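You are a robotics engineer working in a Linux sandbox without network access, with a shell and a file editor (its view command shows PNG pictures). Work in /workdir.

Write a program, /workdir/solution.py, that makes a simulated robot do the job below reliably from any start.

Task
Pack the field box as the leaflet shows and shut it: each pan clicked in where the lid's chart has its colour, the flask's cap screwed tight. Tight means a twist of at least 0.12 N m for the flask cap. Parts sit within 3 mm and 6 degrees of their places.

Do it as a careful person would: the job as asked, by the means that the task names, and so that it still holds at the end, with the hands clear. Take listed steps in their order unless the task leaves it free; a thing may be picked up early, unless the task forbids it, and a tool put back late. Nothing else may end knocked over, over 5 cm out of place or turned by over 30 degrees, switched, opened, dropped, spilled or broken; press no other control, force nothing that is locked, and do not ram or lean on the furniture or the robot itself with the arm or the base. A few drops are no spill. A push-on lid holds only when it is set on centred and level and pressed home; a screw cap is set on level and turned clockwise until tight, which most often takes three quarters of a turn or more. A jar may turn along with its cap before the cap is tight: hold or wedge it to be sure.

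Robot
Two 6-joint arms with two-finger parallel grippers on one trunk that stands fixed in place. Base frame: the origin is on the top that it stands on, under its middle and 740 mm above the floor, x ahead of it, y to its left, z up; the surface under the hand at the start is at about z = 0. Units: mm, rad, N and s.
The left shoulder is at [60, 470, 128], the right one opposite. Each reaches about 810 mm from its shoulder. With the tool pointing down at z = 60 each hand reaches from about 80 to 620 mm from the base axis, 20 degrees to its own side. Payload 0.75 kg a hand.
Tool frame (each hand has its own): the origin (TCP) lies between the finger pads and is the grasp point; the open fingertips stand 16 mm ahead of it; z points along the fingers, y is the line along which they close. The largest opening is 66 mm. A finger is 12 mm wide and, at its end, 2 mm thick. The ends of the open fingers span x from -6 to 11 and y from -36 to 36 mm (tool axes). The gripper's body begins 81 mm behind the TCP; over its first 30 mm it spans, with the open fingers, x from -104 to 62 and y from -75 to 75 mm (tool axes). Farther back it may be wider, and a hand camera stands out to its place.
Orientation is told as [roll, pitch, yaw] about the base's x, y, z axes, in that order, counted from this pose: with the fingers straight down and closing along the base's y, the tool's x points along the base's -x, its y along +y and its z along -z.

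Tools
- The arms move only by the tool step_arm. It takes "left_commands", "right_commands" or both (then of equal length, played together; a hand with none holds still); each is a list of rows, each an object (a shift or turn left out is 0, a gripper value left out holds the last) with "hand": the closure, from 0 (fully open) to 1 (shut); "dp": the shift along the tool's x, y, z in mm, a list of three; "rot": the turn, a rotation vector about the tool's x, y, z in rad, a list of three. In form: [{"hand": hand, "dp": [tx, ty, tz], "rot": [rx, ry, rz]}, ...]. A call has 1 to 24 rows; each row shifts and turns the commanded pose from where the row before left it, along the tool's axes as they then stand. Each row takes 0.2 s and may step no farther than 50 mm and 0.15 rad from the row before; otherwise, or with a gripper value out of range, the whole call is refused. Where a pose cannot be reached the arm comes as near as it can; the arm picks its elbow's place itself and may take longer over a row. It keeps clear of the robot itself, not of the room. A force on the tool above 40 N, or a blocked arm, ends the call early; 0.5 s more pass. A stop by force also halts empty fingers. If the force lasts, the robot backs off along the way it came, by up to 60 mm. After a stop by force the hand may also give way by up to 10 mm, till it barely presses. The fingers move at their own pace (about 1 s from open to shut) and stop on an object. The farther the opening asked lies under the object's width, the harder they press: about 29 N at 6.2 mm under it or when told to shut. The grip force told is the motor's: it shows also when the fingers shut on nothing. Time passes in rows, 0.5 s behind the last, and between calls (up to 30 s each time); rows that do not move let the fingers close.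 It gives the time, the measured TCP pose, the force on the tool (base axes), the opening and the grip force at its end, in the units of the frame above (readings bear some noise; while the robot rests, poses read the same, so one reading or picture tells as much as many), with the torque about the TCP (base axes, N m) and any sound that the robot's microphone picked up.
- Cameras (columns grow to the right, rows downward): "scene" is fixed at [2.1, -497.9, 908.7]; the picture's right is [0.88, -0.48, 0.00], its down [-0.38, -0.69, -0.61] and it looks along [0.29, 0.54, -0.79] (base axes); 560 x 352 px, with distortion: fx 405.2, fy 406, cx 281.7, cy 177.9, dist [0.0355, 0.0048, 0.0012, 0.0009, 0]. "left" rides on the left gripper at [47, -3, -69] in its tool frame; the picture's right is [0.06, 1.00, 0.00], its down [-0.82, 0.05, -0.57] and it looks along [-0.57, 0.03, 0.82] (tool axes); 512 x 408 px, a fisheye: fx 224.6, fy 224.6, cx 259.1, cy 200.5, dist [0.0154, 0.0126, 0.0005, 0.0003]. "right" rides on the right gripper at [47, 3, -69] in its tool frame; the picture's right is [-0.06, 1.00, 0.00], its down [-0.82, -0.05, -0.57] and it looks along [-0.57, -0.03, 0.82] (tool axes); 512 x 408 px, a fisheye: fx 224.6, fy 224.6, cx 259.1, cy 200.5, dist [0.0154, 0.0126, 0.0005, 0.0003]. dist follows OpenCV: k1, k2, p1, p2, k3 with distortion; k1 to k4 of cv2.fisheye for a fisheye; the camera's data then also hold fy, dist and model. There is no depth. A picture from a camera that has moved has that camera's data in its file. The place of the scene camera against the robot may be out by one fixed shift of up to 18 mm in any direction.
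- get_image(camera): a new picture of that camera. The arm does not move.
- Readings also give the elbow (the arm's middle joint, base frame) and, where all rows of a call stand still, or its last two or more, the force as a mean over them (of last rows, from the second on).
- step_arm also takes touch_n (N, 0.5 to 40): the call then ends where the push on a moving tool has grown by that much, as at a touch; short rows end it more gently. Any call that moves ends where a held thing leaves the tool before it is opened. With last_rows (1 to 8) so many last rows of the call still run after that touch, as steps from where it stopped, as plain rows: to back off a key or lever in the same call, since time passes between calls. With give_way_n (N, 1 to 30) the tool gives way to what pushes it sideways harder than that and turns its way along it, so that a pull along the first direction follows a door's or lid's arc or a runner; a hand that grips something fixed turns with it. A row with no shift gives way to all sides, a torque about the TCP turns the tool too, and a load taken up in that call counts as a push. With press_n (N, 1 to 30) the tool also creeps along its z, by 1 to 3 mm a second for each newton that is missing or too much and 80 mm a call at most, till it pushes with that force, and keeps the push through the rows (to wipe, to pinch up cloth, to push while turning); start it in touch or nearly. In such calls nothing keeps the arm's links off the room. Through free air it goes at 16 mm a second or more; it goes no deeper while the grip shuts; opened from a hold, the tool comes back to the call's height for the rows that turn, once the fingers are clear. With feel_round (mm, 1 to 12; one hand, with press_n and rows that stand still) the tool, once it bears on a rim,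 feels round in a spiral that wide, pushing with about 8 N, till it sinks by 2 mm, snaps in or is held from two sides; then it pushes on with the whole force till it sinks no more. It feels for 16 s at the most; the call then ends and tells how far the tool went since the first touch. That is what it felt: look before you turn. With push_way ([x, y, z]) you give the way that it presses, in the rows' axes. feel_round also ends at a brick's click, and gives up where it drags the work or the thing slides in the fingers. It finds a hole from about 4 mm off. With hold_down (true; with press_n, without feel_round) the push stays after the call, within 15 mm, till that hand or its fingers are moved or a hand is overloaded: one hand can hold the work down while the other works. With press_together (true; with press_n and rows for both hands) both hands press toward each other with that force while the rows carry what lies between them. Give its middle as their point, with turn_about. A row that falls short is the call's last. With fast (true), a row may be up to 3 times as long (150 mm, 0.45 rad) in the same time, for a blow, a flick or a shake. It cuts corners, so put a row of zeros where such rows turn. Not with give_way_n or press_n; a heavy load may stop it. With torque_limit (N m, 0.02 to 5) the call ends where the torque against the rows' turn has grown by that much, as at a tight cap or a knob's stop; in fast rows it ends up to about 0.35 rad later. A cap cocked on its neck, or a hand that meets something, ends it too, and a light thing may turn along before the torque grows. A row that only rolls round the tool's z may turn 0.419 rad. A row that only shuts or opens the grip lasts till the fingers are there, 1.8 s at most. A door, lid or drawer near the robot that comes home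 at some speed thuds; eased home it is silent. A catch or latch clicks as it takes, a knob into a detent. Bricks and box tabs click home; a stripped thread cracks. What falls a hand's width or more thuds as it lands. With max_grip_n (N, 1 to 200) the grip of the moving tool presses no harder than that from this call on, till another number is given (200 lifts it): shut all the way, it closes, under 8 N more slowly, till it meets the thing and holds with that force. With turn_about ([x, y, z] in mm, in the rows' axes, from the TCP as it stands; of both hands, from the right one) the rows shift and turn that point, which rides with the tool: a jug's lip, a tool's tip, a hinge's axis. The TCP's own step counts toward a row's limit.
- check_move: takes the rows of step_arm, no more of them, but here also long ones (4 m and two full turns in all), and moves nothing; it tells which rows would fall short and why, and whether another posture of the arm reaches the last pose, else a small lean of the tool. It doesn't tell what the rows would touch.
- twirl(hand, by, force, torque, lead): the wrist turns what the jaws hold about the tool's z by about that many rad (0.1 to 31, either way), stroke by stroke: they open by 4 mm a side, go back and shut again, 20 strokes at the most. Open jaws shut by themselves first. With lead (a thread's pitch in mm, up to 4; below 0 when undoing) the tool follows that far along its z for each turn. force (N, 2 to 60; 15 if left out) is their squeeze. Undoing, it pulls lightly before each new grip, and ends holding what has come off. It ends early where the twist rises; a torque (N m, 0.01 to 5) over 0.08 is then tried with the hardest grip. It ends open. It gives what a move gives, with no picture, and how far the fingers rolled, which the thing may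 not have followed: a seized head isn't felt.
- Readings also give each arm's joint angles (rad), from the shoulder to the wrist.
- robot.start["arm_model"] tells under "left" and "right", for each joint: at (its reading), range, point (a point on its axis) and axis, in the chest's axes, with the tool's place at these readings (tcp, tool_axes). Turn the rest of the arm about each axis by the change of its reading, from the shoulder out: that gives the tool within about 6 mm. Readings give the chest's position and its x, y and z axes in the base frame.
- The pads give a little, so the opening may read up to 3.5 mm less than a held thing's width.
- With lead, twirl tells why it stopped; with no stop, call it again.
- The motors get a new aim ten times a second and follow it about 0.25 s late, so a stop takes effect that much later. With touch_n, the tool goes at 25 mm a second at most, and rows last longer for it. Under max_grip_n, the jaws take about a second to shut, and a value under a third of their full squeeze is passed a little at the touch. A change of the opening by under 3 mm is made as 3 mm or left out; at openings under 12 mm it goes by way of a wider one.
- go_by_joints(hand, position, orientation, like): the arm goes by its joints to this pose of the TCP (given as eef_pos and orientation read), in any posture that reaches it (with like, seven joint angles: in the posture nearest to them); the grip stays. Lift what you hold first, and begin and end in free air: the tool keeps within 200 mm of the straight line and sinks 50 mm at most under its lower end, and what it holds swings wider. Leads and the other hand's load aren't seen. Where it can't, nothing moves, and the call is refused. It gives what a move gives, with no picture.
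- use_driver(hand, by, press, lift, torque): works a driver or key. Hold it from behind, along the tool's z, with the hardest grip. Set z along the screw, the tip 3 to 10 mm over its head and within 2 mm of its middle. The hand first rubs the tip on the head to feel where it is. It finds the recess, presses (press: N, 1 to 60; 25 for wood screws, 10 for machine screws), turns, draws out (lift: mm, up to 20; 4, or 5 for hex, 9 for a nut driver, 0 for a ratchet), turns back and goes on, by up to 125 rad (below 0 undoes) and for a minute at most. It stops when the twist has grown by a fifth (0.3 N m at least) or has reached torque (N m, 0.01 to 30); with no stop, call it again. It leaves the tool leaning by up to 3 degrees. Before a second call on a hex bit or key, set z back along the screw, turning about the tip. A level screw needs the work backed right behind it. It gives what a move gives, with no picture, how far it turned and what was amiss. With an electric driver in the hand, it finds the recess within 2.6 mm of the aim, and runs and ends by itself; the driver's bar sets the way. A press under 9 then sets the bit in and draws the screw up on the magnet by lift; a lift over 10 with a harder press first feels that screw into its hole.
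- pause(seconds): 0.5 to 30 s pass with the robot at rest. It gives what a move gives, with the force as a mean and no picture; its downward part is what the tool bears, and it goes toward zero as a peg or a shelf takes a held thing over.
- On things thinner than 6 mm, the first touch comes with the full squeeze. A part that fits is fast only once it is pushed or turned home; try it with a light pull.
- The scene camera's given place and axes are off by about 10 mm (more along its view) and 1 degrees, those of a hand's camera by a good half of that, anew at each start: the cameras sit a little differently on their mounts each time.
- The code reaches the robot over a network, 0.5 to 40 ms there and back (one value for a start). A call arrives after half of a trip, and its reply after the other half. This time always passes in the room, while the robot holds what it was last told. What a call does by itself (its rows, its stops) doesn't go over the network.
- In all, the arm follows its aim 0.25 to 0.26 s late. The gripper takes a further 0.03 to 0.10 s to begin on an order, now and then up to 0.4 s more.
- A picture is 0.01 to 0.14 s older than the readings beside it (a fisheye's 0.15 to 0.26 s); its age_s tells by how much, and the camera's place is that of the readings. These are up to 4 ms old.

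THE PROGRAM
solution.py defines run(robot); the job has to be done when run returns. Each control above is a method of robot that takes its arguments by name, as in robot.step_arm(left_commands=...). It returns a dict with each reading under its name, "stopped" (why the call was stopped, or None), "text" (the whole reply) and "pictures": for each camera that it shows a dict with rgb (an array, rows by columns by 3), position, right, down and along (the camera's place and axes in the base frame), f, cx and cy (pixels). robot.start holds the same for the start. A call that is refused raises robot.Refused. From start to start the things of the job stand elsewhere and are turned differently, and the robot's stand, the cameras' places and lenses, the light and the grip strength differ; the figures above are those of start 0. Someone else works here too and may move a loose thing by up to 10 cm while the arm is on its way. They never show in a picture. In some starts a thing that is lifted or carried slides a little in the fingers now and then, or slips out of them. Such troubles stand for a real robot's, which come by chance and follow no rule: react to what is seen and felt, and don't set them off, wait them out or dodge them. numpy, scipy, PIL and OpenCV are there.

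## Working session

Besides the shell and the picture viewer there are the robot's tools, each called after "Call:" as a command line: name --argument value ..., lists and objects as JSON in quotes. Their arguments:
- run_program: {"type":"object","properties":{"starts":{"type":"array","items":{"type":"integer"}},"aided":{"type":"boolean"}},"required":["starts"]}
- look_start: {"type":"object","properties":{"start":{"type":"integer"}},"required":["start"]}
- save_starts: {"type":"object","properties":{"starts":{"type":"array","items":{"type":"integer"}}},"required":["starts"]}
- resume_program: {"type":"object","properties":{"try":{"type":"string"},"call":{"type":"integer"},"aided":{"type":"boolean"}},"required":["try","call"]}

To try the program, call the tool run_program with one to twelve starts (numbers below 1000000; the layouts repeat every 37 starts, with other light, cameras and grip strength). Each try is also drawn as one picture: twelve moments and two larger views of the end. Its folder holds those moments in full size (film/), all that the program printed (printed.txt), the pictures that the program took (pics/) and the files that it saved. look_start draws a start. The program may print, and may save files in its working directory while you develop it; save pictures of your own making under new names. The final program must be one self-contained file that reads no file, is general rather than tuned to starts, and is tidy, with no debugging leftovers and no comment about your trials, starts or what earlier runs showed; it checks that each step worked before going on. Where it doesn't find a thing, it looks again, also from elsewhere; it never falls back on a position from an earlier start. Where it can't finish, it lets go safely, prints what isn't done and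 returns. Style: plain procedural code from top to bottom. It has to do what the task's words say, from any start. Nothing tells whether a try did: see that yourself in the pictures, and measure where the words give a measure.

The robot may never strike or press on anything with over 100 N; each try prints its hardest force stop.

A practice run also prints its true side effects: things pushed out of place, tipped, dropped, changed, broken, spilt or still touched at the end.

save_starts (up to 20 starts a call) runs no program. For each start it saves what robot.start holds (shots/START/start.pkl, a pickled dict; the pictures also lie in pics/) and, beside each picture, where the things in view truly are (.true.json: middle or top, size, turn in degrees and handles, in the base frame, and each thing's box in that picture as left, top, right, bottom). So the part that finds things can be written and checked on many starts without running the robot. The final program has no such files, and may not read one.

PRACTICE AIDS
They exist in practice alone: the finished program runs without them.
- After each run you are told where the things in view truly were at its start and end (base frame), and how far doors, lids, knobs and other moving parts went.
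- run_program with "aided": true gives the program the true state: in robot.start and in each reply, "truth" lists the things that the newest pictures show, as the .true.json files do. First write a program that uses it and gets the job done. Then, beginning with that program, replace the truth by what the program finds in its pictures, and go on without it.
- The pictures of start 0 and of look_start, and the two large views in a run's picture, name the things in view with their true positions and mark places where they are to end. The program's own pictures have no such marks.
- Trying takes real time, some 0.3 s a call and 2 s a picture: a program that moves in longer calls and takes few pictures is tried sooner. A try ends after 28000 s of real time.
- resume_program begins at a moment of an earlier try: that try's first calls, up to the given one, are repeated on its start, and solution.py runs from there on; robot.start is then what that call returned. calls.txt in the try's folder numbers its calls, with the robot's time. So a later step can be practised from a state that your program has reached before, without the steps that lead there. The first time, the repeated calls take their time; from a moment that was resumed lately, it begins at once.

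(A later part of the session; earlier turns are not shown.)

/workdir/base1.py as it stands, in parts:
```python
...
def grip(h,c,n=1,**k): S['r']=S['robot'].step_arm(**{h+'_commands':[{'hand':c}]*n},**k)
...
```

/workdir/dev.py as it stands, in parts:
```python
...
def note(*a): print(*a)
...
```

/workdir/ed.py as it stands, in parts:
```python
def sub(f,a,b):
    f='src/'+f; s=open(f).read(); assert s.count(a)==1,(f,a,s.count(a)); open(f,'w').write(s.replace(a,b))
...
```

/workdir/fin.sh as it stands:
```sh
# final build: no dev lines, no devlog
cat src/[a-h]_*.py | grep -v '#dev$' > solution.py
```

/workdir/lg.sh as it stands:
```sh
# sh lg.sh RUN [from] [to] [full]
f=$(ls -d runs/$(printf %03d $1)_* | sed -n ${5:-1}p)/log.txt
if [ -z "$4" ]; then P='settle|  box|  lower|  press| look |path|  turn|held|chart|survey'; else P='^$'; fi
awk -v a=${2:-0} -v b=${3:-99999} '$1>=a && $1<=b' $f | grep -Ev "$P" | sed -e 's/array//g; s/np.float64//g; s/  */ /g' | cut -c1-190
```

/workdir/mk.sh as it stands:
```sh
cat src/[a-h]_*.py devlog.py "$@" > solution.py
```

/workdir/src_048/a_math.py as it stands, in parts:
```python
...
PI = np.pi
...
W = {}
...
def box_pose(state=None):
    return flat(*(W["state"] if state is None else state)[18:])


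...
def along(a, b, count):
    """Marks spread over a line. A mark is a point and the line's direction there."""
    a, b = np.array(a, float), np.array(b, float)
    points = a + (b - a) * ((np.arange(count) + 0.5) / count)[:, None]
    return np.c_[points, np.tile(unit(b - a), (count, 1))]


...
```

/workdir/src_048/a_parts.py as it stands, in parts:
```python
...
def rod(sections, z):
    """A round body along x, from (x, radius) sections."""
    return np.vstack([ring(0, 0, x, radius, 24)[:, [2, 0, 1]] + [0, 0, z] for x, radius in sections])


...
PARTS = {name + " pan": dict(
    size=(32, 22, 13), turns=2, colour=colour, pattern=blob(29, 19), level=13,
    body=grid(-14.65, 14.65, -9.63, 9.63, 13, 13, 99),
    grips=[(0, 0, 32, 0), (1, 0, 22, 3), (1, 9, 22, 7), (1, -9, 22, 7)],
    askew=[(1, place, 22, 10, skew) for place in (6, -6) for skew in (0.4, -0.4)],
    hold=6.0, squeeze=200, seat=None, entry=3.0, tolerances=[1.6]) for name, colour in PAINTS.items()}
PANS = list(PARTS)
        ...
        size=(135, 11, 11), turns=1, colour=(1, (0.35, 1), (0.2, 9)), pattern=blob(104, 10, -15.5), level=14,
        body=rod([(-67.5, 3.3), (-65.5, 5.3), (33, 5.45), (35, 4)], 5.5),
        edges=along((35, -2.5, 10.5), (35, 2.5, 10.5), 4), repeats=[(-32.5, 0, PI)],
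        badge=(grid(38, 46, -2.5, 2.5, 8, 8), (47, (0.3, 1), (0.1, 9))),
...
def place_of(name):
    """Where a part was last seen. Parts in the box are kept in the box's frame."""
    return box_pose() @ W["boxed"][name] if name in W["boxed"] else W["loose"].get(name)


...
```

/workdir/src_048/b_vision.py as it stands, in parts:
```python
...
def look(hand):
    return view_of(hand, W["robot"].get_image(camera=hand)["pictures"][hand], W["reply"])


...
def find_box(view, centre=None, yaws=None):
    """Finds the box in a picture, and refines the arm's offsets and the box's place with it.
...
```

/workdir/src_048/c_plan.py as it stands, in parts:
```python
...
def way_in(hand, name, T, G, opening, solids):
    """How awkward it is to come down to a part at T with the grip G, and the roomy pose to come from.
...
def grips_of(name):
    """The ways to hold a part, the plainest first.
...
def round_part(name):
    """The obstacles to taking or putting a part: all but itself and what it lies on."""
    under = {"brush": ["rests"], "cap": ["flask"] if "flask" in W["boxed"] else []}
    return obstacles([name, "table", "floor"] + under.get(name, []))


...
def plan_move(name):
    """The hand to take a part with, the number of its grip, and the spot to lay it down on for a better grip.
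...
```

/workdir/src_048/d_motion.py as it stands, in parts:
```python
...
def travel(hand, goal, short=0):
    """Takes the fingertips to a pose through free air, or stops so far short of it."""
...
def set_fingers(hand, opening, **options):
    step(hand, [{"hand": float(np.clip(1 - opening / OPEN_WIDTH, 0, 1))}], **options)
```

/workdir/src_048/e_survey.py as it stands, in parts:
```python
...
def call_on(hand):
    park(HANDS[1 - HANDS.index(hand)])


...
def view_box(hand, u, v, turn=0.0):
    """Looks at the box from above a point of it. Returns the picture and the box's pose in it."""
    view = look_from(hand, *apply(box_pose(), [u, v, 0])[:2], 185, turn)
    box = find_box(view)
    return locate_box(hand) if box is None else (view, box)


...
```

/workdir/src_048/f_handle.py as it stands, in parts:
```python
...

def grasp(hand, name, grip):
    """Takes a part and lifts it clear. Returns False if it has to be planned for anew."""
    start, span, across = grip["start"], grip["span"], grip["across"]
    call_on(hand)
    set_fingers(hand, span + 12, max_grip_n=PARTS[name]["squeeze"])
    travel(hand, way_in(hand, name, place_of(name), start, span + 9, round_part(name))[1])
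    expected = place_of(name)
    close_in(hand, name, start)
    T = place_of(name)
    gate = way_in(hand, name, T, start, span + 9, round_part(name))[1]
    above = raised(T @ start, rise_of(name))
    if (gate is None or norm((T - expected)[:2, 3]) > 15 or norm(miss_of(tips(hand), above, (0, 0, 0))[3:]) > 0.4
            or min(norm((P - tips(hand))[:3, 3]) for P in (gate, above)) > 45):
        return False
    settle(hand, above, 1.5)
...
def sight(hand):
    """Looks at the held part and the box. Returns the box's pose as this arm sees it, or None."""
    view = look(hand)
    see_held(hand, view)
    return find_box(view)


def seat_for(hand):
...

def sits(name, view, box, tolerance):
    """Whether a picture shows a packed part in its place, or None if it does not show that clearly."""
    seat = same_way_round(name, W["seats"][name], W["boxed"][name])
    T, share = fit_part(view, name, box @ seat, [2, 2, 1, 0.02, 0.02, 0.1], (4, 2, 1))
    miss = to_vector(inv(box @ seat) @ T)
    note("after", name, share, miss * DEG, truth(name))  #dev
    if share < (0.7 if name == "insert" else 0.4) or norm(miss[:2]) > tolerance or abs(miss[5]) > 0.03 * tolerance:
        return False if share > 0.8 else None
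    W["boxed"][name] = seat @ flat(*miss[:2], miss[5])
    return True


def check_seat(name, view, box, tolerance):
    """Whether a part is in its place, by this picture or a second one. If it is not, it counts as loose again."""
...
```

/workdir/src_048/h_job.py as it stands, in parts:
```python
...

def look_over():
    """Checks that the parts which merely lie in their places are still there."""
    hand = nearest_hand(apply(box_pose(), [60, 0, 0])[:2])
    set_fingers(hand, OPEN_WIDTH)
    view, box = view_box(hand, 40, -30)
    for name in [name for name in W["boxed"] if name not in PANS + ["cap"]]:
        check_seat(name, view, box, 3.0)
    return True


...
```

```bash
cd /workdir && cat > tmp/e.py <<'E'
import sys; sys.path.insert(0,'.')
from ed import *
sub('src/a_parts.py','''rod([(-67.5, 3.3), (-65.5, 5.3), (33, 5.45), (35, 4)], 5.5),
        edges=along((35, -2.5, 10.5), (35, 2.5, 10.5), 4), repeats=[(-32.5, 0, PI)],''',
'''rod([(-67.5, 3.0), (-65.5, 5.15), (32.7, 5.3), (33.7, 4.4)], 5.5),
        edges=along((33.7, -2.5, 10.3), (33.7, 2.5, 10.3), 4), repeats=[(-33.8, 0, PI)],''')
sub('src/f_handle.py','''def grasp(hand, name, grip):
    """Takes a part and lifts it clear. Returns False if it has to be planned for anew."""
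    start, span, across = grip["start"], grip["span"], grip["across"]
    call_on(hand)
    set_fingers(hand, span + 12, max_grip_n=PARTS[name]["squeeze"])
    travel(hand, way_in(hand, name, place_of(name), start, span + 9, round_part(name))[1])
''','''def go_over(hand, name, grip):
    """Brings the open fingers to over a part, ready for a grip."""
    call_on(hand)
    set_fingers(hand, grip["span"] + 12, max_grip_n=PARTS[name]["squeeze"])
    travel(hand, way_in(hand, name, place_of(name), grip["start"], grip["span"] + 9, round_part(name))[1])


def grasp(hand, name, grip):
    """Takes a part and lifts it clear. Returns False if it has to be planned for anew."""
    start, span, across = grip["start"], grip["span"], grip["across"]
    go_over(hand, name, grip)
''')
sub('src/f_handle.py','''    view = look(hand)
    box = find_box(view)
    if box is None:
        view, box = view_box(hand, seat[0, 3], min(seat[1, 3], -20))
''','''    view, box = see_box(hand, seat)
''')
sub('src/f_handle.py','''def sits(name, view, box, tolerance):''','''def see_box(hand, seat):
    """A picture and the box's pose in it: from where the hand stands or, failing that, from above a seat."""
    view = look(hand)
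    box = find_box(view)
    return view_box(hand, seat[0, 3], min(seat[1, 3], -20)) if box is None else (view, box)


def sits(name, view, box, tolerance):''')
sub('src/h_job.py','''def look_over():
    """Checks that the parts which merely lie in their places are still there."""
''','''def look_closely(name):
    """Checks a packed part from a hand that stands ready to take it."""
    seat = W["boxed"].pop(name)
    W["loose"][name] = box_pose() @ seat
    hand, index, _ = plan_move(name)
    go_over(hand, name, grips_of(name)[index])
    del W["loose"][name]
    W["boxed"][name] = seat
    check_seat(name, *see_box(hand, seat), 3.0)


def look_over():
    """Checks that the parts which merely lie in their places are still there, from close by if in doubt."""
''')
sub('src/h_job.py','''    for name in [name for name in W["boxed"] if name not in PANS + ["cap"]]:
        check_seat(name, view, box, 3.0)
''','''    lying = [name for name in W["boxed"] if name not in PANS + ["cap"]]
    for name in [name for name in lying if not sits(name, view, box, 3.5)]:
        look_closely(name)
''')
E
cat ed.py; python3 tmp/e.py; tail -22 src/f_handle.py; grep -n "def plan_move" -A48 src/c_plan.py | cut -d- -f2-; grep -n "def round_part" -A10 src/*.py | cut -d- -f3-;  grep -n "def rise_of" -A6 src/*.py | cut -d- -f3-; diff -r src src_048 | grep -c '^[<>]'
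```

```text
def sub(f,a,b):
    f='src/'+f; s=open(f).read(); assert s.count(a)==1,(f,a,s.count(a)); open(f,'w').write(s.replace(a,b))
def cut(f,a,b,new):
    f='src/'+f; s=open(f).read(); i=s.index(a); j=s.index(b,i) if b else len(s); open(f,'w').write(s[:i]+new+s[j:])
def put_in(hand):
    """Sets the held part into its seat, lets go and backs off. Returns whether it sits there."""
    name, since = W[hand]["held"][0], len(W["sounds"])
    seat = bring(hand)
    set_down(hand, seat)
    T = let_go(hand)
    W["loose"][name] = box_pose() @ seat
    W["wrong"].pop(name, None)
    if name in PANS and not snapped(since):
        push_pan(hand, name, T)
    back_off(hand, max(6, T[2, 3] + PARTS[name]["hold"] + rise_of(name) - tips(hand)[2, 3]), round_part(name))
    set_fingers(hand, W[hand]["across"] + 12)
    if name in PANS and not snapped(since):
        raise Trouble("the %s did not click in" % name)
    del W["loose"][name]
    W["boxed"][name] = seat
    view = look(hand)
    box = find_box(view)
    if box is None:
        view, box = view_box(hand, seat[0, 3], min(seat[1, 3], -20))
    if name in PANS: T, share = fit_part(view, name, box @ seat, [2, 2, 1, 0.02, 0.02, 0.1], (4, 2, 1)); note("after", name, share, to_vector(inv(box @ seat) @ T) * DEG, truth(name))  #dev
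    return name in PANS or check_seat(name, view, box, 2.5)
195:def plan_move(name):
    """The hand to take a part with, the number of its grip, and the spot to lay it down on for a better grip.

    The spot is None if the part can go straight to its seat.
    """
    def at_spot(cost, hand, index):
        return cost + way_in(hand, name, spot, grips[index]["G"], grips[index]["across"] + 9, solids)[0], hand, index

    T, solids, grips = place_of(name), round_part(name), grips_of(name)
    takes, puts, best = [], [], (np.inf,)
    for hand, (index, grip) in itertools.product(HANDS, enumerate(grips)):
        if grip["cost"] < best[0]:
            take, put = way_in(hand, name, T, grip["start"], grip["span"] + 9, solids)[0], np.inf
            take += W["failed"].get((name, hand, index), 0)
            if grip["cost"] < 7:
                put = best_seat(hand, name, grip["G"], grip["across"], T @ grip["G"], solids)[0]
            takes.append((grip["cost"] + take, hand, index))
            puts.append((grip["cost"] + put, hand, index))
            best = min(best, (grip["cost"] + take + put, hand, index, None), key=first)
    takes, puts = (sorted(way for way in ways if way[0] < np.inf)[:6] for ways in (takes, puts))
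    direct = best  #dev
    for spot in itertools.islice(free_spots(name), 160 if takes and puts else 0):
        if best[0] < takes[0][0] + puts[0][0] + RELAY_COST + 1.5:
            break
        lay, lift = (min(at_spot(*way) for way in ways) for ways in (takes, puts))
        best = min(best, (lay[0] + lift[0] + RELAY_COST, *lay[1:], spot), key=first)
    note("plan", name, best[0], direct[0], best[1:3], to_vector(grips[best[2]]["start"]) if best[0] < np.inf else None, best[-1] if best[-1] is None or best[0] == np.inf else best[-1][:3, 3])  #dev
    if best[0] == np.inf:
        mark_missing(name, T[:3, 3])
        raise Trouble("no arm can take the %s to its place" % name)
    return best[1:]


def between(hand, a, b, stride):
    """Joint angles evenly spaced from a to b, with the hand's places about `stride` apart."""
    way = max(norm(pose_at(hand, a)[:3, 3] - pose_at(hand, b)[:3, 3]), abs(b - a)[[0, 3, 4, 5]].max() * 320,
              abs(b - a)[[1, 2]].max() * 150)
    return list(np.linspace(a, b, int(way / stride) + 2)[1:])


def at_height(hand, q, height):
    """The joint angles with the fingertips raised to a height, drawn in if that is out of reach."""
    T = pose_at(hand, q)
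    T = raised(T, max(0, height - T[2, 3]))
    inward = unit((shoulder_of(hand) - T[:3, 3]) * [1, 1, 0])
    while stretch(hand, T) > REACH - 4:
        T = shifted(T, 3 * inward)
    raised_angles = joints_for(hand, T)
    raised_angles[5] = q[5] + wrap(raised_angles[5] - q[5])
src/c_plan.py:167:def round_part(name):
    """The obstacles to taking or putting a part: all but itself and what it lies on."""
    under = {"brush": ["rests"], "cap": ["flask"] if "flask" in W["boxed"] else []}
    return obstacles([name, "table", "floor"] + under.get(name, []))


def wrist_cost(hand, a, b):
    return 0.15 * abs(joints_for(hand, a)[5] - joints_for(hand, b)[5])


def best_seat(hand, name, G, across, start, solids):
src/c_plan.py:98:def rise_of(name):
    """How far the hand goes straight up from a part's place before it may go sideways."""
    part = PARTS[name]
    return max(part["entry"] + 8, part["size"][2] - part["hold"] + 5)


def way_out(hand, start, points, solids, room=6):
0Traceback (most recent call last):
  File "/workdir/tmp/e.py", line 3, in <module>
    sub('src/a_parts.py','''rod([(-67.5, 3.3), (-65.5, 5.3), (33, 5.45), (35, 4)], 5.5),
    ~~~^^^^^^^^^^^^^^^^^^^^^^^^^^^^^^^^^^^^^^^^^^^^^^^^^^^^^^^^^^^^^^^^^^^^^^^^^^^^^^^^^
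            edges=along((35, -2.5, 10.5), (35, 2.5, 10.5), 4), repeats=[(-32.5, 0, PI)],''',
            ^^^^^^^^^^^^^^^^^^^^^^^^^^^^^^^^^^^^^^^^^^^^^^^^^^^^^^^^^^^^^^^^^^^^^^^^^^^^^^^^
    '''rod([(-67.5, 3.0), (-65.5, 5.15), (32.7, 5.3), (33.7, 4.4)], 5.5),
    ^^^^^^^^^^^^^^^^^^^^^^^^^^^^^^^^^^^^^^^^^^^^^^^^^^^^^^^^^^^^^^^^^^^^^
            edges=along((33.7, -2.5, 10.3), (33.7, 2.5, 10.3), 4), repeats=[(-33.8, 0, PI)],''')
            ^^^^^^^^^^^^^^^^^^^^^^^^^^^^^^^^^^^^^^^^^^^^^^^^^^^^^^^^^^^^^^^^^^^^^^^^^^^^^^^^^^^^
  File "/workdir/ed.py", line 2, in sub
    f='src/'+f; s=open(f).read(); assert s.count(a)==1,(f,a,s.count(a)); open(f,'w').write(s.replace(a,b))
                  ~~~~^^^
FileNotFoundError: [Errno 2] No such file or directory: 'src/src/a_parts.py'
```

```bash
cd /workdir && sed -i "s#'src/#'#" tmp/e.py && python3 tmp/e.py && diff -r src_048 src; cat > tmp/doubt.py <<'E'


_look_over = look_over
def look_over():
    _look_over()
    for name in [n for n in W["boxed"] if n not in PANS + ["cap"]]:
        note("forced doubt", name)
        look_closely(name)
        note("still boxed", name, name in W["boxed"])
    return True
E
sh mk.sh tmp/doubt.py; python3 -c "import ast;ast.parse(open('solution.py').read());print('ok')"
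```

```text
diff -r src_048/a_parts.py src/a_parts.py
131,132c131,132
<         body=rod([(-67.5, 3.3), (-65.5, 5.3), (33, 5.45), (35, 4)], 5.5),
<         edges=along((35, -2.5, 10.5), (35, 2.5, 10.5), 4), repeats=[(-32.5, 0, PI)],
---
>         body=rod([(-67.5, 3.0), (-65.5, 5.15), (32.7, 5.3), (33.7, 4.4)], 5.5),
>         edges=along((33.7, -2.5, 10.3), (33.7, 2.5, 10.3), 4), repeats=[(-33.8, 0, PI)],
diff -r src_048/f_handle.py src/f_handle.py
31a32,38
> def go_over(hand, name, grip):
>     """Brings the open fingers to over a part, ready for a grip."""
>     call_on(hand)
>     set_fingers(hand, grip["span"] + 12, max_grip_n=PARTS[name]["squeeze"])
>     travel(hand, way_in(hand, name, place_of(name), grip["start"], grip["span"] + 9, round_part(name))[1])
> 
> 
35,37c42
<     call_on(hand)
<     set_fingers(hand, span + 12, max_grip_n=PARTS[name]["squeeze"])
<     travel(hand, way_in(hand, name, place_of(name), start, span + 9, round_part(name))[1])
---
>     go_over(hand, name, grip)
247a253,259
> def see_box(hand, seat):
>     """A picture and the box's pose in it: from where the hand stands or, failing that, from above a seat."""
>     view = look(hand)
>     box = find_box(view)
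>     return view_box(hand, seat[0, 3], min(seat[1, 3], -20)) if box is None else (view, box)
> 
> 
289,292c301
<     view = look(hand)
<     box = find_box(view)
<     if box is None:
<         view, box = view_box(hand, seat[0, 3], min(seat[1, 3], -20))
---
>     view, box = see_box(hand, seat)
diff -r src_048/h_job.py src/h_job.py
69a70,80
> def look_closely(name):
>     """Checks a packed part from a hand that stands ready to take it."""
>     seat = W["boxed"].pop(name)
>     W["loose"][name] = box_pose() @ seat
>     hand, index, _ = plan_move(name)
>     go_over(hand, name, grips_of(name)[index])
>     del W["loose"][name]
>     W["boxed"][name] = seat
>     check_seat(name, *see_box(hand, seat), 3.0)
> 
> 
71c82
<     """Checks that the parts which merely lie in their places are still there."""
---
>     """Checks that the parts which merely lie in their places are still there, from close by if in doubt."""
75,76c86,88
<     for name in [name for name in W["boxed"] if name not in PANS + ["cap"]]:
<         check_seat(name, view, box, 3.0)
---
>     lying = [name for name in W["boxed"] if name not in PANS + ["cap"]]
>     for name in [name for name in lying if not sits(name, view, box, 3.5)]:
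>         look_closely(name)
ok
```

Call:
run_program --starts '[57,64,65,42]' --aided true

```text
start 57: the program ran to its end; ended at 992 s after 679 calls; force stops 0; side effects: none; picture: runs/052_start57/film.png
truly, at the start (base frame, mm): field box middle [270.0, 84.0, 16.0], turned -92.0 degrees; white gouache tube middle [434.0, 277.0, 12.0], turned -87.0 degrees; water flask middle [431.0, -139.0, 18.0], turned -91.0 degrees; pocket sponge middle [428.0, -289.0, 15.0], turned -86.0 degrees; pink eraser middle [434.0, 332.0, 12.0], turned 0.0 degrees; pocket brush middle [259.0, -210.0, 18.0], turned -91.0 degrees; mixing insert middle [334.0, -212.0, 10.0], turned -91.0 degrees; lemon pan middle [266.0, 276.0, 11.0], turned -98.0 degrees; tangerine pan middle [350.0, 332.0, 11.0], turned -86.0 degrees; vermilion pan middle [242.0, 392.0, 11.0], turned 148.0 degrees; opera pan middle [434.0, 388.0, 11.0], turned -96.0 degrees; mauve pan middle [350.0, 444.0, 11.0], turned -84.0 degrees; azure pan middle [350.0, 276.0, 11.0], turned -89.0 degrees; lagoon pan middle [266.0, 444.0, 11.0], turned -94.0 degrees; leaf green pan middle [350.0, 388.0, 11.0], turned -82.0 degrees; earth brown pan middle [434.0, 444.0, 11.0], turned -87.0 degrees
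truly, at the end (base frame, mm): field box middle [274.0, 85.0, 16.0], turned -92.0 degrees; white gouache tube middle [300.0, 28.0, 13.0], turned -93.0 degrees; water flask middle [313.0, -20.0, 19.0], turned 177.0 degrees; pocket sponge middle [259.0, -19.0, 16.0], turned -92.0 degrees; pink eraser middle [217.0, 2.0, 13.0], turned -92.0 degrees; pocket brush middle [223.0, 132.0, 15.0], turned -92.0 degrees; mixing insert middle [290.0, 131.0, 24.0], turned -91.0 degrees; lemon pan middle [317.0, 184.0, 12.0], turned -91.0 degrees; tangerine pan middle [316.0, 157.0, 12.0], turned -92.0 degrees; vermilion pan middle [316.0, 130.0, 12.0], turned 88.0 degrees; opera pan middle [315.0, 103.0, 12.0], turned -92.0 degrees; mauve pan middle [314.0, 76.0, 12.0], turned -92.0 degrees; azure pan middle [267.0, 185.0, 12.0], turned -91.0 degrees; lagoon pan middle [266.0, 158.0, 12.0], turned -92.0 degrees; leaf green pan middle [266.0, 131.0, 12.0], turned -91.0 degrees; earth brown pan middle [265.0, 104.0, 12.0], turned -92.0 degrees
truly, parts that move: field box lid turns from 0 (shut) to 108 (open) degrees: 108 at the start, 108 to 108 on the way, 108 at the end
The box is packed and shut.

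start 64: the program ran to its end; ended at 1123 s after 720 calls; force stops 0; side effects: none; picture: runs/052_start64/film.png
truly, at the start (base frame, mm): field box middle [217.0, -28.0, 16.0], turned -3.0 degrees; white gouache tube middle [384.0, 227.0, 12.0], turned -87.0 degrees; water flask middle [350.0, -183.0, 18.0], turned -81.0 degrees; pocket sponge middle [374.0, -331.0, 15.0], turned -76.0 degrees; pink eraser middle [384.0, 282.0, 12.0], turned 0.0 degrees; pocket brush middle [194.0, -284.0, 18.0], turned -81.0 degrees; mixing insert middle [268.0, -272.0, 10.0], turned -81.0 degrees; lemon pan middle [125.0, 274.0, 7.0], turned -7.0 degrees; tangerine pan middle [300.0, 282.0, 11.0], turned -86.0 degrees; vermilion pan middle [128.0, 352.0, 7.0], turned 76.0 degrees; opera pan middle [384.0, 338.0, 11.0], turned -96.0 degrees; mauve pan middle [300.0, 394.0, 11.0], turned -84.0 degrees; azure pan middle [300.0, 226.0, 11.0], turned -89.0 degrees; lagoon pan middle [216.0, 394.0, 11.0], turned -94.0 degrees; leaf green pan middle [300.0, 338.0, 11.0], turned -82.0 degrees; earth brown pan middle [384.0, 394.0, 11.0], turned -87.0 degrees
truly, at the end (base frame, mm): field box middle [218.0, -26.0, 16.0], turned -2.0 degrees; white gouache tube middle [274.0, 0.0, 13.0], turned -3.0 degrees; water flask middle [324.0, 12.0, 19.0], turned -94.0 degrees; pocket sponge middle [321.0, -43.0, 16.0], turned -2.0 degrees; pink eraser middle [300.0, -83.0, 13.0], turned -3.0 degrees; pocket brush middle [171.0, -76.0, 15.0], turned -3.0 degrees; mixing insert middle [173.0, -10.0, 24.0], turned -2.0 degrees; lemon pan middle [120.0, 18.0, 12.0], turned -2.0 degrees; tangerine pan middle [147.0, 17.0, 12.0], turned 178.0 degrees; vermilion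 pan middle [174.0, 16.0, 12.0], turned 178.0 degrees; opera pan middle [201.0, 15.0, 12.0], turned 178.0 degrees; mauve pan middle [228.0, 14.0, 12.0], turned 177.0 degrees; azure pan middle [118.0, -32.0, 12.0], turned 177.0 degrees; lagoon pan middle [145.0, -33.0, 12.0], turned -2.0 degrees; leaf green pan middle [172.0, -34.0, 12.0], turned 177.0 degrees; earth brown pan middle [198.0, -35.0, 12.0], turned 177.0 degrees
The box is packed and shut.

start 65: the program ran to its end; ended at 1060 s after 739 calls; force stops 0; side effects: none; picture: runs/052_start65/film.png
truly, at the start (base frame, mm): field box middle [216.0, 43.0, 16.0], turned -172.0 degrees; white gouache tube middle [384.0, 227.0, 12.0], turned -87.0 degrees; water flask middle [353.0, -139.0, 18.0], turned -90.0 degrees; pocket sponge middle [354.0, -289.0, 15.0], turned -85.0 degrees; pink eraser middle [384.0, 282.0, 12.0], turned 0.0 degrees; pocket brush middle [183.0, -215.0, 18.0], turned -90.0 degrees; mixing insert middle [259.0, -214.0, 10.0], turned -90.0 degrees; lemon pan middle [94.0, 297.0, 7.0], turned -49.0 degrees; tangerine pan middle [300.0, 282.0, 11.0], turned -86.0 degrees; vermilion pan middle [216.0, 338.0, 11.0], turned -91.0 degrees; opera pan middle [384.0, 338.0, 11.0], turned -96.0 degrees; mauve pan middle [300.0, 394.0, 11.0], turned -84.0 degrees; azure pan middle [300.0, 226.0, 11.0], turned -89.0 degrees; lagoon pan middle [216.0, 394.0, 11.0], turned -94.0 degrees; leaf green pan middle [300.0, 338.0, 11.0], turned -82.0 degrees; earth brown pan middle [384.0, 394.0, 11.0], turned -87.0 degrees
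truly, at the end (base frame, mm): field box middle [217.0, 34.0, 16.0], turned -170.0 degrees; white gouache tube middle [168.0, -2.0, 13.0], turned -171.0 degrees; water flask middle [122.0, -25.0, 19.0], turned 9.0 degrees; pocket sponge middle [111.0, 29.0, 16.0], turned 10.0 degrees; pink eraser middle [124.0, 74.0, 13.0], turned 10.0 degrees; pocket brush middle [252.0, 94.0, 16.0], turned -170.0 degrees; mixing insert middle [264.0, 26.0, 24.0], turned 10.0 degrees; azure pan middle [314.0, 61.0, 12.0], turned -170.0 degrees; lagoon pan middle [287.0, 57.0, 12.0], turned -170.0 degrees; leaf green pan middle [261.0, 52.0, 12.0], turned -170.0 degrees; earth brown pan middle [234.0, 47.0, 12.0], turned -170.0 degrees; lamp black pan middle [207.0, 43.0, 12.0], turned 10.0 degrees; flask cap middle [122.0, -25.0, 29.0], turned -46.0 degrees; paint pan tray middle [300.0, 310.0, 7.0], turned -90.0 degrees; sketching part tray middle [279.0, -214.0, 9.0], turned -90.0 degrees; field box lid middle [217.0, 35.0, 37.0], turned to -0.0 degrees (shut 0.0, open 108.0)
truly, parts that move: field box lid turns from 0 (shut) to 108 (open) degrees: -0 at the start, -0 to -0 on the way, -0 at the end
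The box is packed and shut.

start 42: the program crashed; ended at 2546 s after 1200 calls; force stops 1, the hardest at 42 N; side effects: none; picture: runs/052_start42/film.png
truly, at the start (base frame, mm): field box middle [230.0, 40.0, 16.0], turned -12.0 degrees; white gouache tube middle [384.0, 227.0, 12.0], turned -87.0 degrees; water flask middle [349.0, -197.0, 18.0], turned -101.0 degrees; pocket sponge middle [319.0, -344.0, 15.0], turned -96.0 degrees; pink eraser middle [384.0, 282.0, 12.0], turned 0.0 degrees; pocket brush middle [167.0, -237.0, 18.0], turned -101.0 degrees; mixing insert middle [241.0, -252.0, 10.0], turned -101.0 degrees; lemon pan middle [195.0, 295.0, 11.0], turned 127.0 degrees; tangerine pan middle [300.0, 282.0, 11.0], turned -86.0 degrees; vermilion pan middle [112.0, 316.0, 7.0], turned -9.0 degrees; opera pan middle [384.0, 338.0, 11.0], turned -96.0 degrees; mauve pan middle [300.0, 394.0, 11.0], turned -84.0 degrees; azure pan middle [300.0, 226.0, 11.0], turned -89.0 degrees; lagoon pan middle [216.0, 394.0, 11.0], turned -94.0 degrees; leaf green pan middle [300.0, 338.0, 11.0], turned -82.0 degrees; earth brown pan middle [384.0, 394.0, 11.0], turned -87.0 degrees
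truly, at the end (base frame, mm): field box middle [230.0, 39.0, 16.0], turned -12.0 degrees; white gouache tube middle [384.0, 227.0, 12.0], turned -87.0 degrees; water flask middle [349.0, -197.0, 18.0], turned -101.0 degrees; pocket sponge middle [319.0, -344.0, 15.0], turned -96.0 degrees; pink eraser middle [384.0, 282.0, 12.0], turned 0.0 degrees; pocket brush middle [167.0, -237.0, 18.0], turned -101.0 degrees; mixing insert middle [241.0, -252.0, 10.0], turned -101.0 degrees; lemon pan middle [141.0, 99.0, 12.0], turned -12.0 degrees; tangerine pan middle [167.0, 93.0, 12.0], turned 168.0 degrees; vermilion pan middle [194.0, 87.0, 12.0], turned -13.0 degrees; opera pan middle [220.0, 82.0, 12.0], turned 168.0 degrees; mauve pan middle [246.0, 76.0, 12.0], turned 168.0 degrees; azure pan middle [130.0, 50.0, 12.0], turned 167.0 degrees; lagoon pan middle [156.0, 44.0, 12.0], turned 168.0 degrees; leaf green pan middle [183.0, 39.0, 12.0], turned 167.0 degrees; earth brown pan middle [209.0, 33.0, 12.0], turned 168.0 degrees
black pan: the black pan is not where it was
black pan: the black pan is not where it was
black pan: the black pan is not where it was
black pan: the black pan is not where it was
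black pan: the black pan is not where it was
black pan: the black pan is not where it was
black pan: no arm can take the black pan to its place
black pan: the black pan is not where it was
black pan: the black pan is not where it was
black pan: the black pan was not found
black pan: the black pan is not where it was
black pan: the black pan is not where it was
Traceback (most recent call last):
  File "solution.py", line 2177, in run
    undone += ["screwing the cap tight"] * (not W["tight"]) + ["shutting the lid"] * (W["lid"] != 0)
                                                              ~~~~~~~~~~~~~~~~~~~~~^~~~~~~~~~~~~~~~~
TypeError: can't multiply sequence by non-int of type 'numpy.bool'
```

```bash
cd /workdir; ls -d runs/052_*; sh lg.sh 52 430 1150 "" 1 | grep -v -E " after | hover " | cut -c1-170 | head -70
```

```text
runs/052_start42
runs/052_start57
runs/052_start64
runs/052_start65
 434.6 ===== azure pan
 434.6 plan azure pan 0.81 0.81 ('left', 2) [ 0. 3.45 6.09 2.13 -2.13 0.19] None
 445.4 seen azure pan 1.00 (([-0.08, -1.86, -2.16]), (0.0)) ([300.0, 226.0, 11.0], -89.0, 0, [4.0, 17.0], ([ 26.37, 196.98, 11. ]))
 448.6 closed 30.70 32.70
 473.4 step ['heard: snap'] None
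 478.1 ===== lagoon pan
 478.1 plan lagoon pan 0.13 0.13 ('left', 1) [-0. -3.5 6. 2.22 2.22 0. ] None
 487.6 seen lagoon pan 0.99 (([-0.62, -1.05, -3.34]), (0.0)) ([216.0, 394.0, 11.0], -94.0, 0, [4.0, 17.0], ([-87.5 , 344.33, 11. ]))
 490.8 closed 30.70 33.00
 510.9 step ['heard: snap'] None
 516.0 ===== leaf green pan
 516.0 plan leaf green pan 0.17 0.17 ('left', 0) [ 0. 3.5 6. 2.22 -2.22 -0. ] None
 526.2 seen leaf green pan 0.98 (([-0.08, -0.89, -3.99]), (0.0)) ([300.0, 338.0, 11.0], -82.0, 0, [4.0, 17.0], ([ 6.3 , 307.02, 11. ]))
 529.4 closed 30.70 33.00
 574.8 ===== earth brown pan
 574.8 plan earth brown pan 0.12 0.12 ('left', 0) [ 0. 3.5 6. 2.22 -2.22 -0. ] None
 585.6 seen earth brown pan 0.97 (([ 0.29, -0.76, -3.36]), (0.0)) ([384.0, 394.0, 11.0], -87.0, 0, [4.0, 17.0], ([ 76.83, 379.26, 11. ]))
 589.4 closed 30.70 33.40
 626.4 step ['heard: snap'] None
 630.5 ===== black pan
 630.5 plan black pan 19.74 35.10 ('left', 151) [-9.03 -1.28 8.57 2.97 0.6 -0.52] [180. -60. 0.]
 648.3 seen black pan 0.46 (([14.4 , 8.11, -3.03]), (0.0)) None
 648.3 seen black pan 0.46 (([14.4 , 8.11, -3.03]), (0.0)) None
 648.3 TROUBLE black pan the black pan is not where it was
 800.3 search black pan 0.66 [91.64 13.59 5.03 0. 0. 79.6 ] None
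 800.3 plan black pan 15.49 15.49 ('right', 27) [-0. -3.29 9.17 -2.03 -2.03 -0.36] None
 812.9 seen black pan 0.59 (([15.25, 34.78, -3.53]), (0.0)) None
 812.9 seen black pan 0.66 (([16.19, 38.8 , -3.59]), (0.0)) None
 812.9 TROUBLE black pan the black pan is not where it was
 972.7 search black pan 0.70 [247.68 101.38 5.09 0. 0. 167.72] None
 972.7 plan black pan 15.54 15.54 ('left', 25) [-0. -3.03 9.75 1.93 1.93 -0.52] None
 989.1 seen black pan 0.72 (([ 20.46, -23.43, -0.15]), (0.0)) None
 989.1 plan black pan 25.39 35.99 ('right', 120) [-2.83 -1.34 6.09 -0.59 -2.91 -0.05] [180. -60. 0.]
1021.7 seen black pan 0.52 (([-55.4 , -21.88, -0.91]), (0.0)) None
1021.7 seen black pan 0.51 (([-55.43, -21.91, -0.96]), (0.0)) None
1021.7 TROUBLE black pan the black pan is not where it was
```

View /workdir/runs/052_start42/film.png

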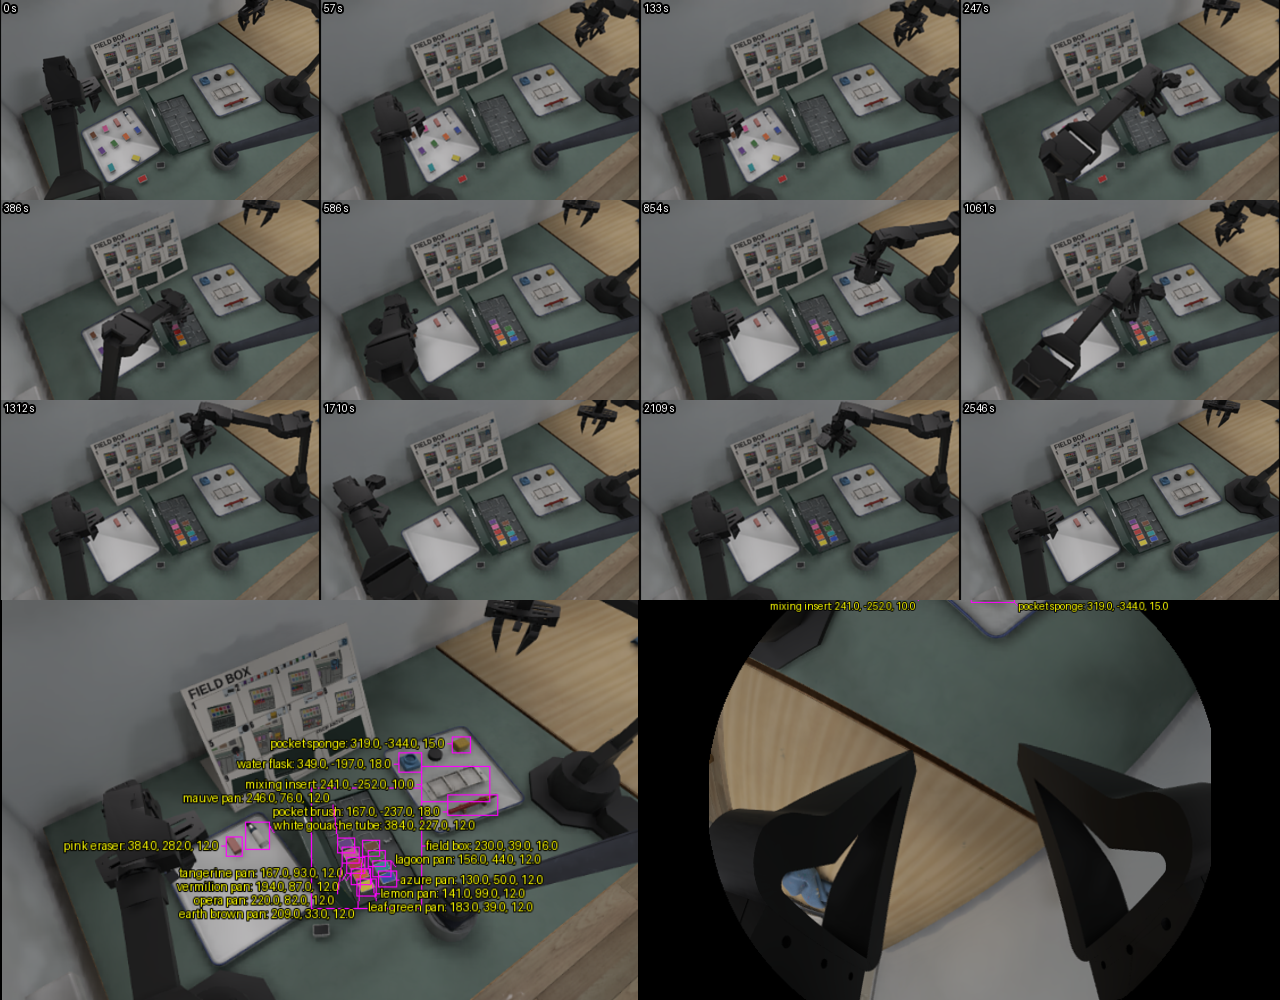

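```bash
cd /workdir && sed -n 118,262p src/b_vision.py; sed -n 1,26p src/e_survey.py
```

```text
    return np.percentile(balanced(view)[::4, ::4].min(2), 97)


def hue_axis(hue):
    return np.cos(np.radians(hue - np.array([0, 120, 240], np.float32))) / 1.5


def likeness(rgb, white, colour):
    """How well each pixel has a colour, from 0 to 1."""
    hue, saturations, values = colour
    top = rgb.max(-1) + 1e-3
    result = 1
    for measure, (low, high) in ((1 - rgb.min(-1) / top, saturations), (top / white, values)):
        result = result * np.clip(0.5 + np.minimum(measure - low if low else 1, high - measure) / 0.08, 0, 1)
    if hue is not None:
        off = np.arctan2(rgb @ hue_axis(hue + 90), rgb @ hue_axis(hue))
        result = result * np.clip(2 - abs(off) / 0.12, 0, 1)
    return result


def contrast_image(view, colour):
    """An image that is darker on things of this colour than round them."""
    rgb = balanced(view)
    weights = np.full(3, 1 / 3) if colour[0] is None else -hue_axis(colour[0])
    return rgb @ weights.astype(np.float32) / np.percentile(rgb[::4, ::4], 85)


# --------------------------------------------------------------- searching

MAP_STEP = 1.25


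def map_of(view, centre, reach, level):
    """The picture laid onto a level plane round a point, as a map whose rows follow y."""
    x, y = (c + np.arange(-reach, reach, MAP_STEP) for c in centre[:2])
    points = np.stack(np.broadcast_arrays(x[None], y[:, None], level), -1)
    camera = camera_in(view)
    pixels = project(view["lens"], apply(inv(camera), points)).astype(np.float32)
    rgb, seen = (cv2.remap(image, pixels, None, cv2.INTER_LINEAR) for image in (balanced(view), open_pixels(view)))
    seen = (seen > 0.99) & (norm(points[..., :2] - camera[:2, 3], axis=-1) < 1.5 * camera[2, 3])
    solids = [s for s in furniture() if s[0] in ("leaflet", "base")]
    if W["lid"] is not None:
        solids.append(solid("lid", lid_pose(W["lid"]), -136, 136, -151, 3, -3, LID_DEPTH + 3))
    coarse = points[::4, ::4]
    behind = hidden(camera[:3, 3], coarse.reshape(-1, 3), solids).reshape(coarse.shape[:2])
    seen &= ~behind.repeat(4, 0).repeat(4, 1)[:len(y), :len(x)]
    rgb = cv2.GaussianBlur(rgb, (0, 0), 0.7)
    white = cv2.blur(cv2.dilate(rgb.min(2) * seen, np.ones((45, 45))), (11, 11))
    return {"x": x, "y": y, "rgb": rgb, "white": np.maximum(white, 0.75 * white_of(view)), "seen": seen}


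def ridges_in(plan):
    """Thin bright lines on a plain ground, from -1 to 1."""
    grey, rgb = np.log(plan["rgb"].mean(2) + 1), cv2.GaussianBlur(plan["rgb"], (0, 0), 2)
    ridges = cv2.GaussianBlur(grey, (0, 0), 0.9) - cv2.GaussianBlur(grey, (0, 0), 3)
    return np.clip(ridges / 0.03, -1, 1) * (rgb.max(2) < 1.2 * rgb.min(2))


def search(plan, layers, yaws):
    """For each yaw the best score of a pattern on a map with its x, y and yaw, the best first.

    A layer of the pattern is an image, its value where nothing is seen, and the points that
    count for and against it.
    """
    half = int(max(norm(np.vstack(points)[:, :2], axis=1).max() for _, _, points in layers) / MAP_STEP) + 2
    images = [np.where(plan["seen"], image, unseen).astype(np.float32) for image, unseen, _ in layers]
    matches = []
    for yaw in yaws:
        scores = 0
        for image, (_, _, pattern) in zip(images, layers):
            kernel = np.zeros((2 * half + 1,) * 2, np.float32)
            for points, sign in zip(pattern, (1, -1)):
                cells = np.round(points @ rot_z(yaw).T / MAP_STEP).astype(int) + half
                np.add.at(kernel, (cells[:, 1], cells[:, 0]), sign / len(points))
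            scores += cv2.filter2D(image, -1, kernel, borderType=cv2.BORDER_REPLICATE)
        _, score, _, (i, j) = cv2.minMaxLoc(scores)
        matches.append((score / len(layers), plan["x"][i], plan["y"][j], yaw))
    return sorted(matches, reverse=True)


def search_tray(view):
    """The score and pose of the tray under the camera."""
    plan = map_of(view, camera_in(view)[:3, 3], 260, 12)
    rim = cv2.GaussianBlur(likeness(plan["rgb"], plan["white"], TRAY_RIM), (0, 0), 1.5)
    pattern = [lines(outline(-x, x, -y, y, 0, 8, 15)) for x, y in (TRAY_HALF, TRAY_HALF - 8)]
    score, *place = search(plan, [(rim, 0, pattern)], np.radians(np.arange(-90, 90, 2)))[0]
    return score, flat(*place)


def badge_share(view, T, points, colour):
    """How many of the points of a part at T have a colour. Hidden ones count a little."""
    camera, points = camera_in(view), apply(T, points)
    rgb = sample(balanced(view), project(view["lens"], apply(inv(camera), points)))
    return np.where(in_sight(view, camera, points), likeness(rgb, white_of(view), colour), 0.25).mean()


def find_part(view, plan, name, guesses=()):
    """How well a part is seen on a map of a picture, or at a guessed x, y and yaw, from 0 to 1, and its pose."""
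    part, best, tried = PARTS[name], (0, None), []
    period = 2 * PI / part["turns"]
    for x, y in W["wrong"].get(name, [])[1:]:
        plan = dict(plan, seen=plan["seen"] & (np.hypot(plan["x"] - x, plan["y"][:, None] - y) > 20))
    layers = [(ridges_in(plan), 0, pattern) if colour is None
              else (likeness(plan["rgb"], plan["white"], colour), 0.3, pattern)
              for colour, pattern in [(part["colour"], part["pattern"])] + part.get("trim", [])]
    if (abs(layers[0][0]) * plan["seen"]).sum() < 20:
        return best
    for score, x, y, yaw in search(plan, layers, np.arange(0, period, min(0.2, 6 / part["size"][0]))):
        known = any(np.hypot(x - a, y - b) <= 10 and abs(wrap(yaw - c, period)) <= 0.45 for _, a, b, c in tried)
        if score > 0.5 and not known:
            tried.append((score, x, y, yaw))
    for score, x, y, yaw in tried[:5] + [(0.2, *guess) for guess in guesses]:
        for shift in [(0, 0, 0)] + part.get("repeats", []):
            T, share = fit_lying(view, name, flat(x, y, yaw, support([x, y, 0])) @ flat(*shift))
            if "badge" in part:
                share *= min(1, 0.45 + badge_share(view, T, *part["badge"]))
            best = max(best, (0.7 * share + 0.3 * min(score, 1), T), key=first)
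        if best[0] > 0.9:
            break
    return best


# ----------------------------------------------------------------- fitting

BLUR = 1.0


def tube_features(eye, on_dark):
    """Marks on the tube's rings and flanks, as far as they show to an eye in its own frame."""
    def arc(marks, least):
        middle = marks[:, :3].mean(0)
        return marks[unit(marks[:, :3] - middle) @ unit((eye - middle) * [0, 1, 1]) > least]

    def flanks(a, b, spacing):
        marks = silhouette(np.vstack([a, b])[:, :3], eye, spacing)
        return marks[(abs(marks[:, 3]) > 0.9) & (abs(marks[:, :1] - [a[0, 0], b[0, 0]]).min(1) > 1)]

    tail, body_end, band_end, shoulder, cap_foot, cap_top = TUBE
    return np.vstack([arc(body_end, 0.5), arc(band_end, 0.5) * BACKWARD,
                      arc(cap_foot, 0.6) if eye[0] > cap_foot[0, 0] else arc(shoulder, 0.8),
                      flanks(tail, body_end, 3) * BACKWARD if on_dark else flanks(body_end, band_end, 1.5)]
                     + [flanks(cap_foot, cap_top, 2.2)] * int(eye[0] > -10))


def part_features(view, name, eye, on_dark, scale=1):


# ------------------------------------------------------------ looking round

SIDE = {"left": 1, "right": -1}
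HIGH = 210.0


def down_at(x, y, z, yaw=0.0):
    return pose(rot_z(yaw) @ DOWN, (x, y, z))


def park(hand):
    """Takes a hand out of the other's way."""
    if SIDE[hand] * tips(hand)[1, 3] < 350 or tips(hand)[2, 3] < 150:
        travel(hand, down_at(260, SIDE[hand] * 420, HIGH))


def nearest_hand(place):
    return min(HANDS, key=lambda hand: norm(place - SHOULDER[hand][:2]))


def call_on(hand):
    park(HANDS[1 - HANDS.index(hand)])
```

```bash
cd /workdir && sed -n '/^def best_shift/,$p' src/b_vision.py | sed -n '/^def map_of/,$p' | head -150; grep -n "^def " src/b_vision.py; head -30 runs/052_start42/log.txt | cut -c1-150
```

```text
9:def finger_corners(opening):
17:def finger_marks(opening):
27:def view_of(hand, picture, reply):
34:def look(hand):
38:def tips_in(view, state=None):
43:def camera_in(view):
47:def find_mount(hand, views):
76:def open_pixels(view):
91:def hidden(eye, points, solids):
102:def in_sight(view, camera, points, solids=()):
107:def balanced(view):
117:def white_of(view):
121:def hue_axis(hue):
125:def likeness(rgb, white, colour):
138:def contrast_image(view, colour):
150:def map_of(view, centre, reach, level):
169:def ridges_in(plan):
176:def search(plan, layers, yaws):
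198:def search_tray(view):
207:def badge_share(view, T, points, colour):
214:def find_part(view, plan, name, guesses=()):
245:def tube_features(eye, on_dark):
262:def part_features(view, name, eye, on_dark, scale=1):
273:def count_of(groups):
277:def fit(lens, groups, seen_from, y, reaches):
294:def best_shift(lens, groups, seen_from, reach):
309:def in_view(view, T, groups, solids):
316:def fit_part(view, name, T, spread, reaches=(5, 3, 1.5), held=False, least=0.4, doubt=0.0):
343:def fit_lying(view, name, T):
356:def covers(name):
362:def box_features(view):
381:def fit_box(view, place=None, start=None):
414:def box_guesses(view, centre, yaws):
427:def find_box(view, centre=None, yaws=None):
   1.9 look 0 left [211.15 296.38 208.6 ]
   3.8 look 1 left [361.03 311.15 211.4 ]
   9.1 look 2 right [ 211.83 -297.12  207.9 ]
  10.9 look 3 right [ 360.86 -311.9   211.8 ]
  17.4 look 4 left [249.49  28.69 211.2 ]
  17.4   box 296 305 [ 0.13 -0.04 -0.08 -0.06 -0.53  0.01] (np.float64(228.75), np.float64(46.25), np.float64(6.1086523819801535))
  21.9 look 5 left [154.96  15.3  181.31]
  21.9   box 237 243 [-0.51 -0.54  1.44 -0.76 -0.6  -0.06] None
  21.9 chart [1. 1. 1. 0. 0. 1. 1. 1. 1. 0.] [0 1 2 3 4 5 6 7 8 9]
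  26.0 look 6 left [288.5    4.37 190.03]
  26.0   box 246 249 [ 0.43 -0.75 -1.03 -0.07 -0.19 -0.06] None
  26.0 chart [1. 1. 1. 0. 0. 1. 1. 1. 1. 0.] [0 1 2 3 4 5 6 7 8 9]
  28.7 look 7 left [214.98 -22.69 183.25]
  28.7   box 214 219 [-0.09 -0.25  0.45 -0.03  0.27  0.06] None
  28.7 chart [1. 1. 1. 0. 0. 1. 1. 1. 1. 1.] [0 1 2 3 4 5 6 7 8 9]
  31.5 look 8 left [168.6  -14.82 181.12]
  31.5   box 171 171 [-0.13 -0.55  0.51  1.19 -0.15  0.12] None
  31.5 chart [1. 1. 1. 0. 0. 1. 1. 1. 1. 1.] [0 1 2 3 4 5 6 7 8 9]
  36.5 look 9 left [258.68  -8.69 189.97]
  36.5   box 334 340 [-0.73  0.19  0.62  0.46 -1.63 -0.3 ] None
  36.5 chart [1. 1. 1. 0. 0. 1. 1. 1. 1. 1.] [0 1 2 3 4 5 6 7 8 9]
  38.1 look 10 left [227.3   23.94 180.72]
  38.1   box 326 331 [-0.05 -0.44  0.18 -0.44 -1.64 -0.08] None
  38.1 chart [1. 1. 1. 0. 0. 1. 1. 1. 1. 1.] [0 1 2 3 4 5 6 7 8 9]
  44.5 look 11 left [229.15  21.63 187.1 ]
  44.5   box 292 296 [-0.26 -0.39 -0.24  1.08 -0.46  0.08] None
  44.5 chart [1. 1. 1. 0. 0. 1. 1. 1. 1. 1.] [0 1 2 3 4 5 6 7 8 9]
  52.6 look 12 left [225.01   3.11 186.34]
  52.6   box 281 287 [-0.51  0.53 -0.25  1.24 -0.96  0.18] None
  52.6 chart [1. 1. 1. 1. 1. 1. 1. 1. 1. 1.] [0 1 2 3 4 5 6 7 8 9]
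```

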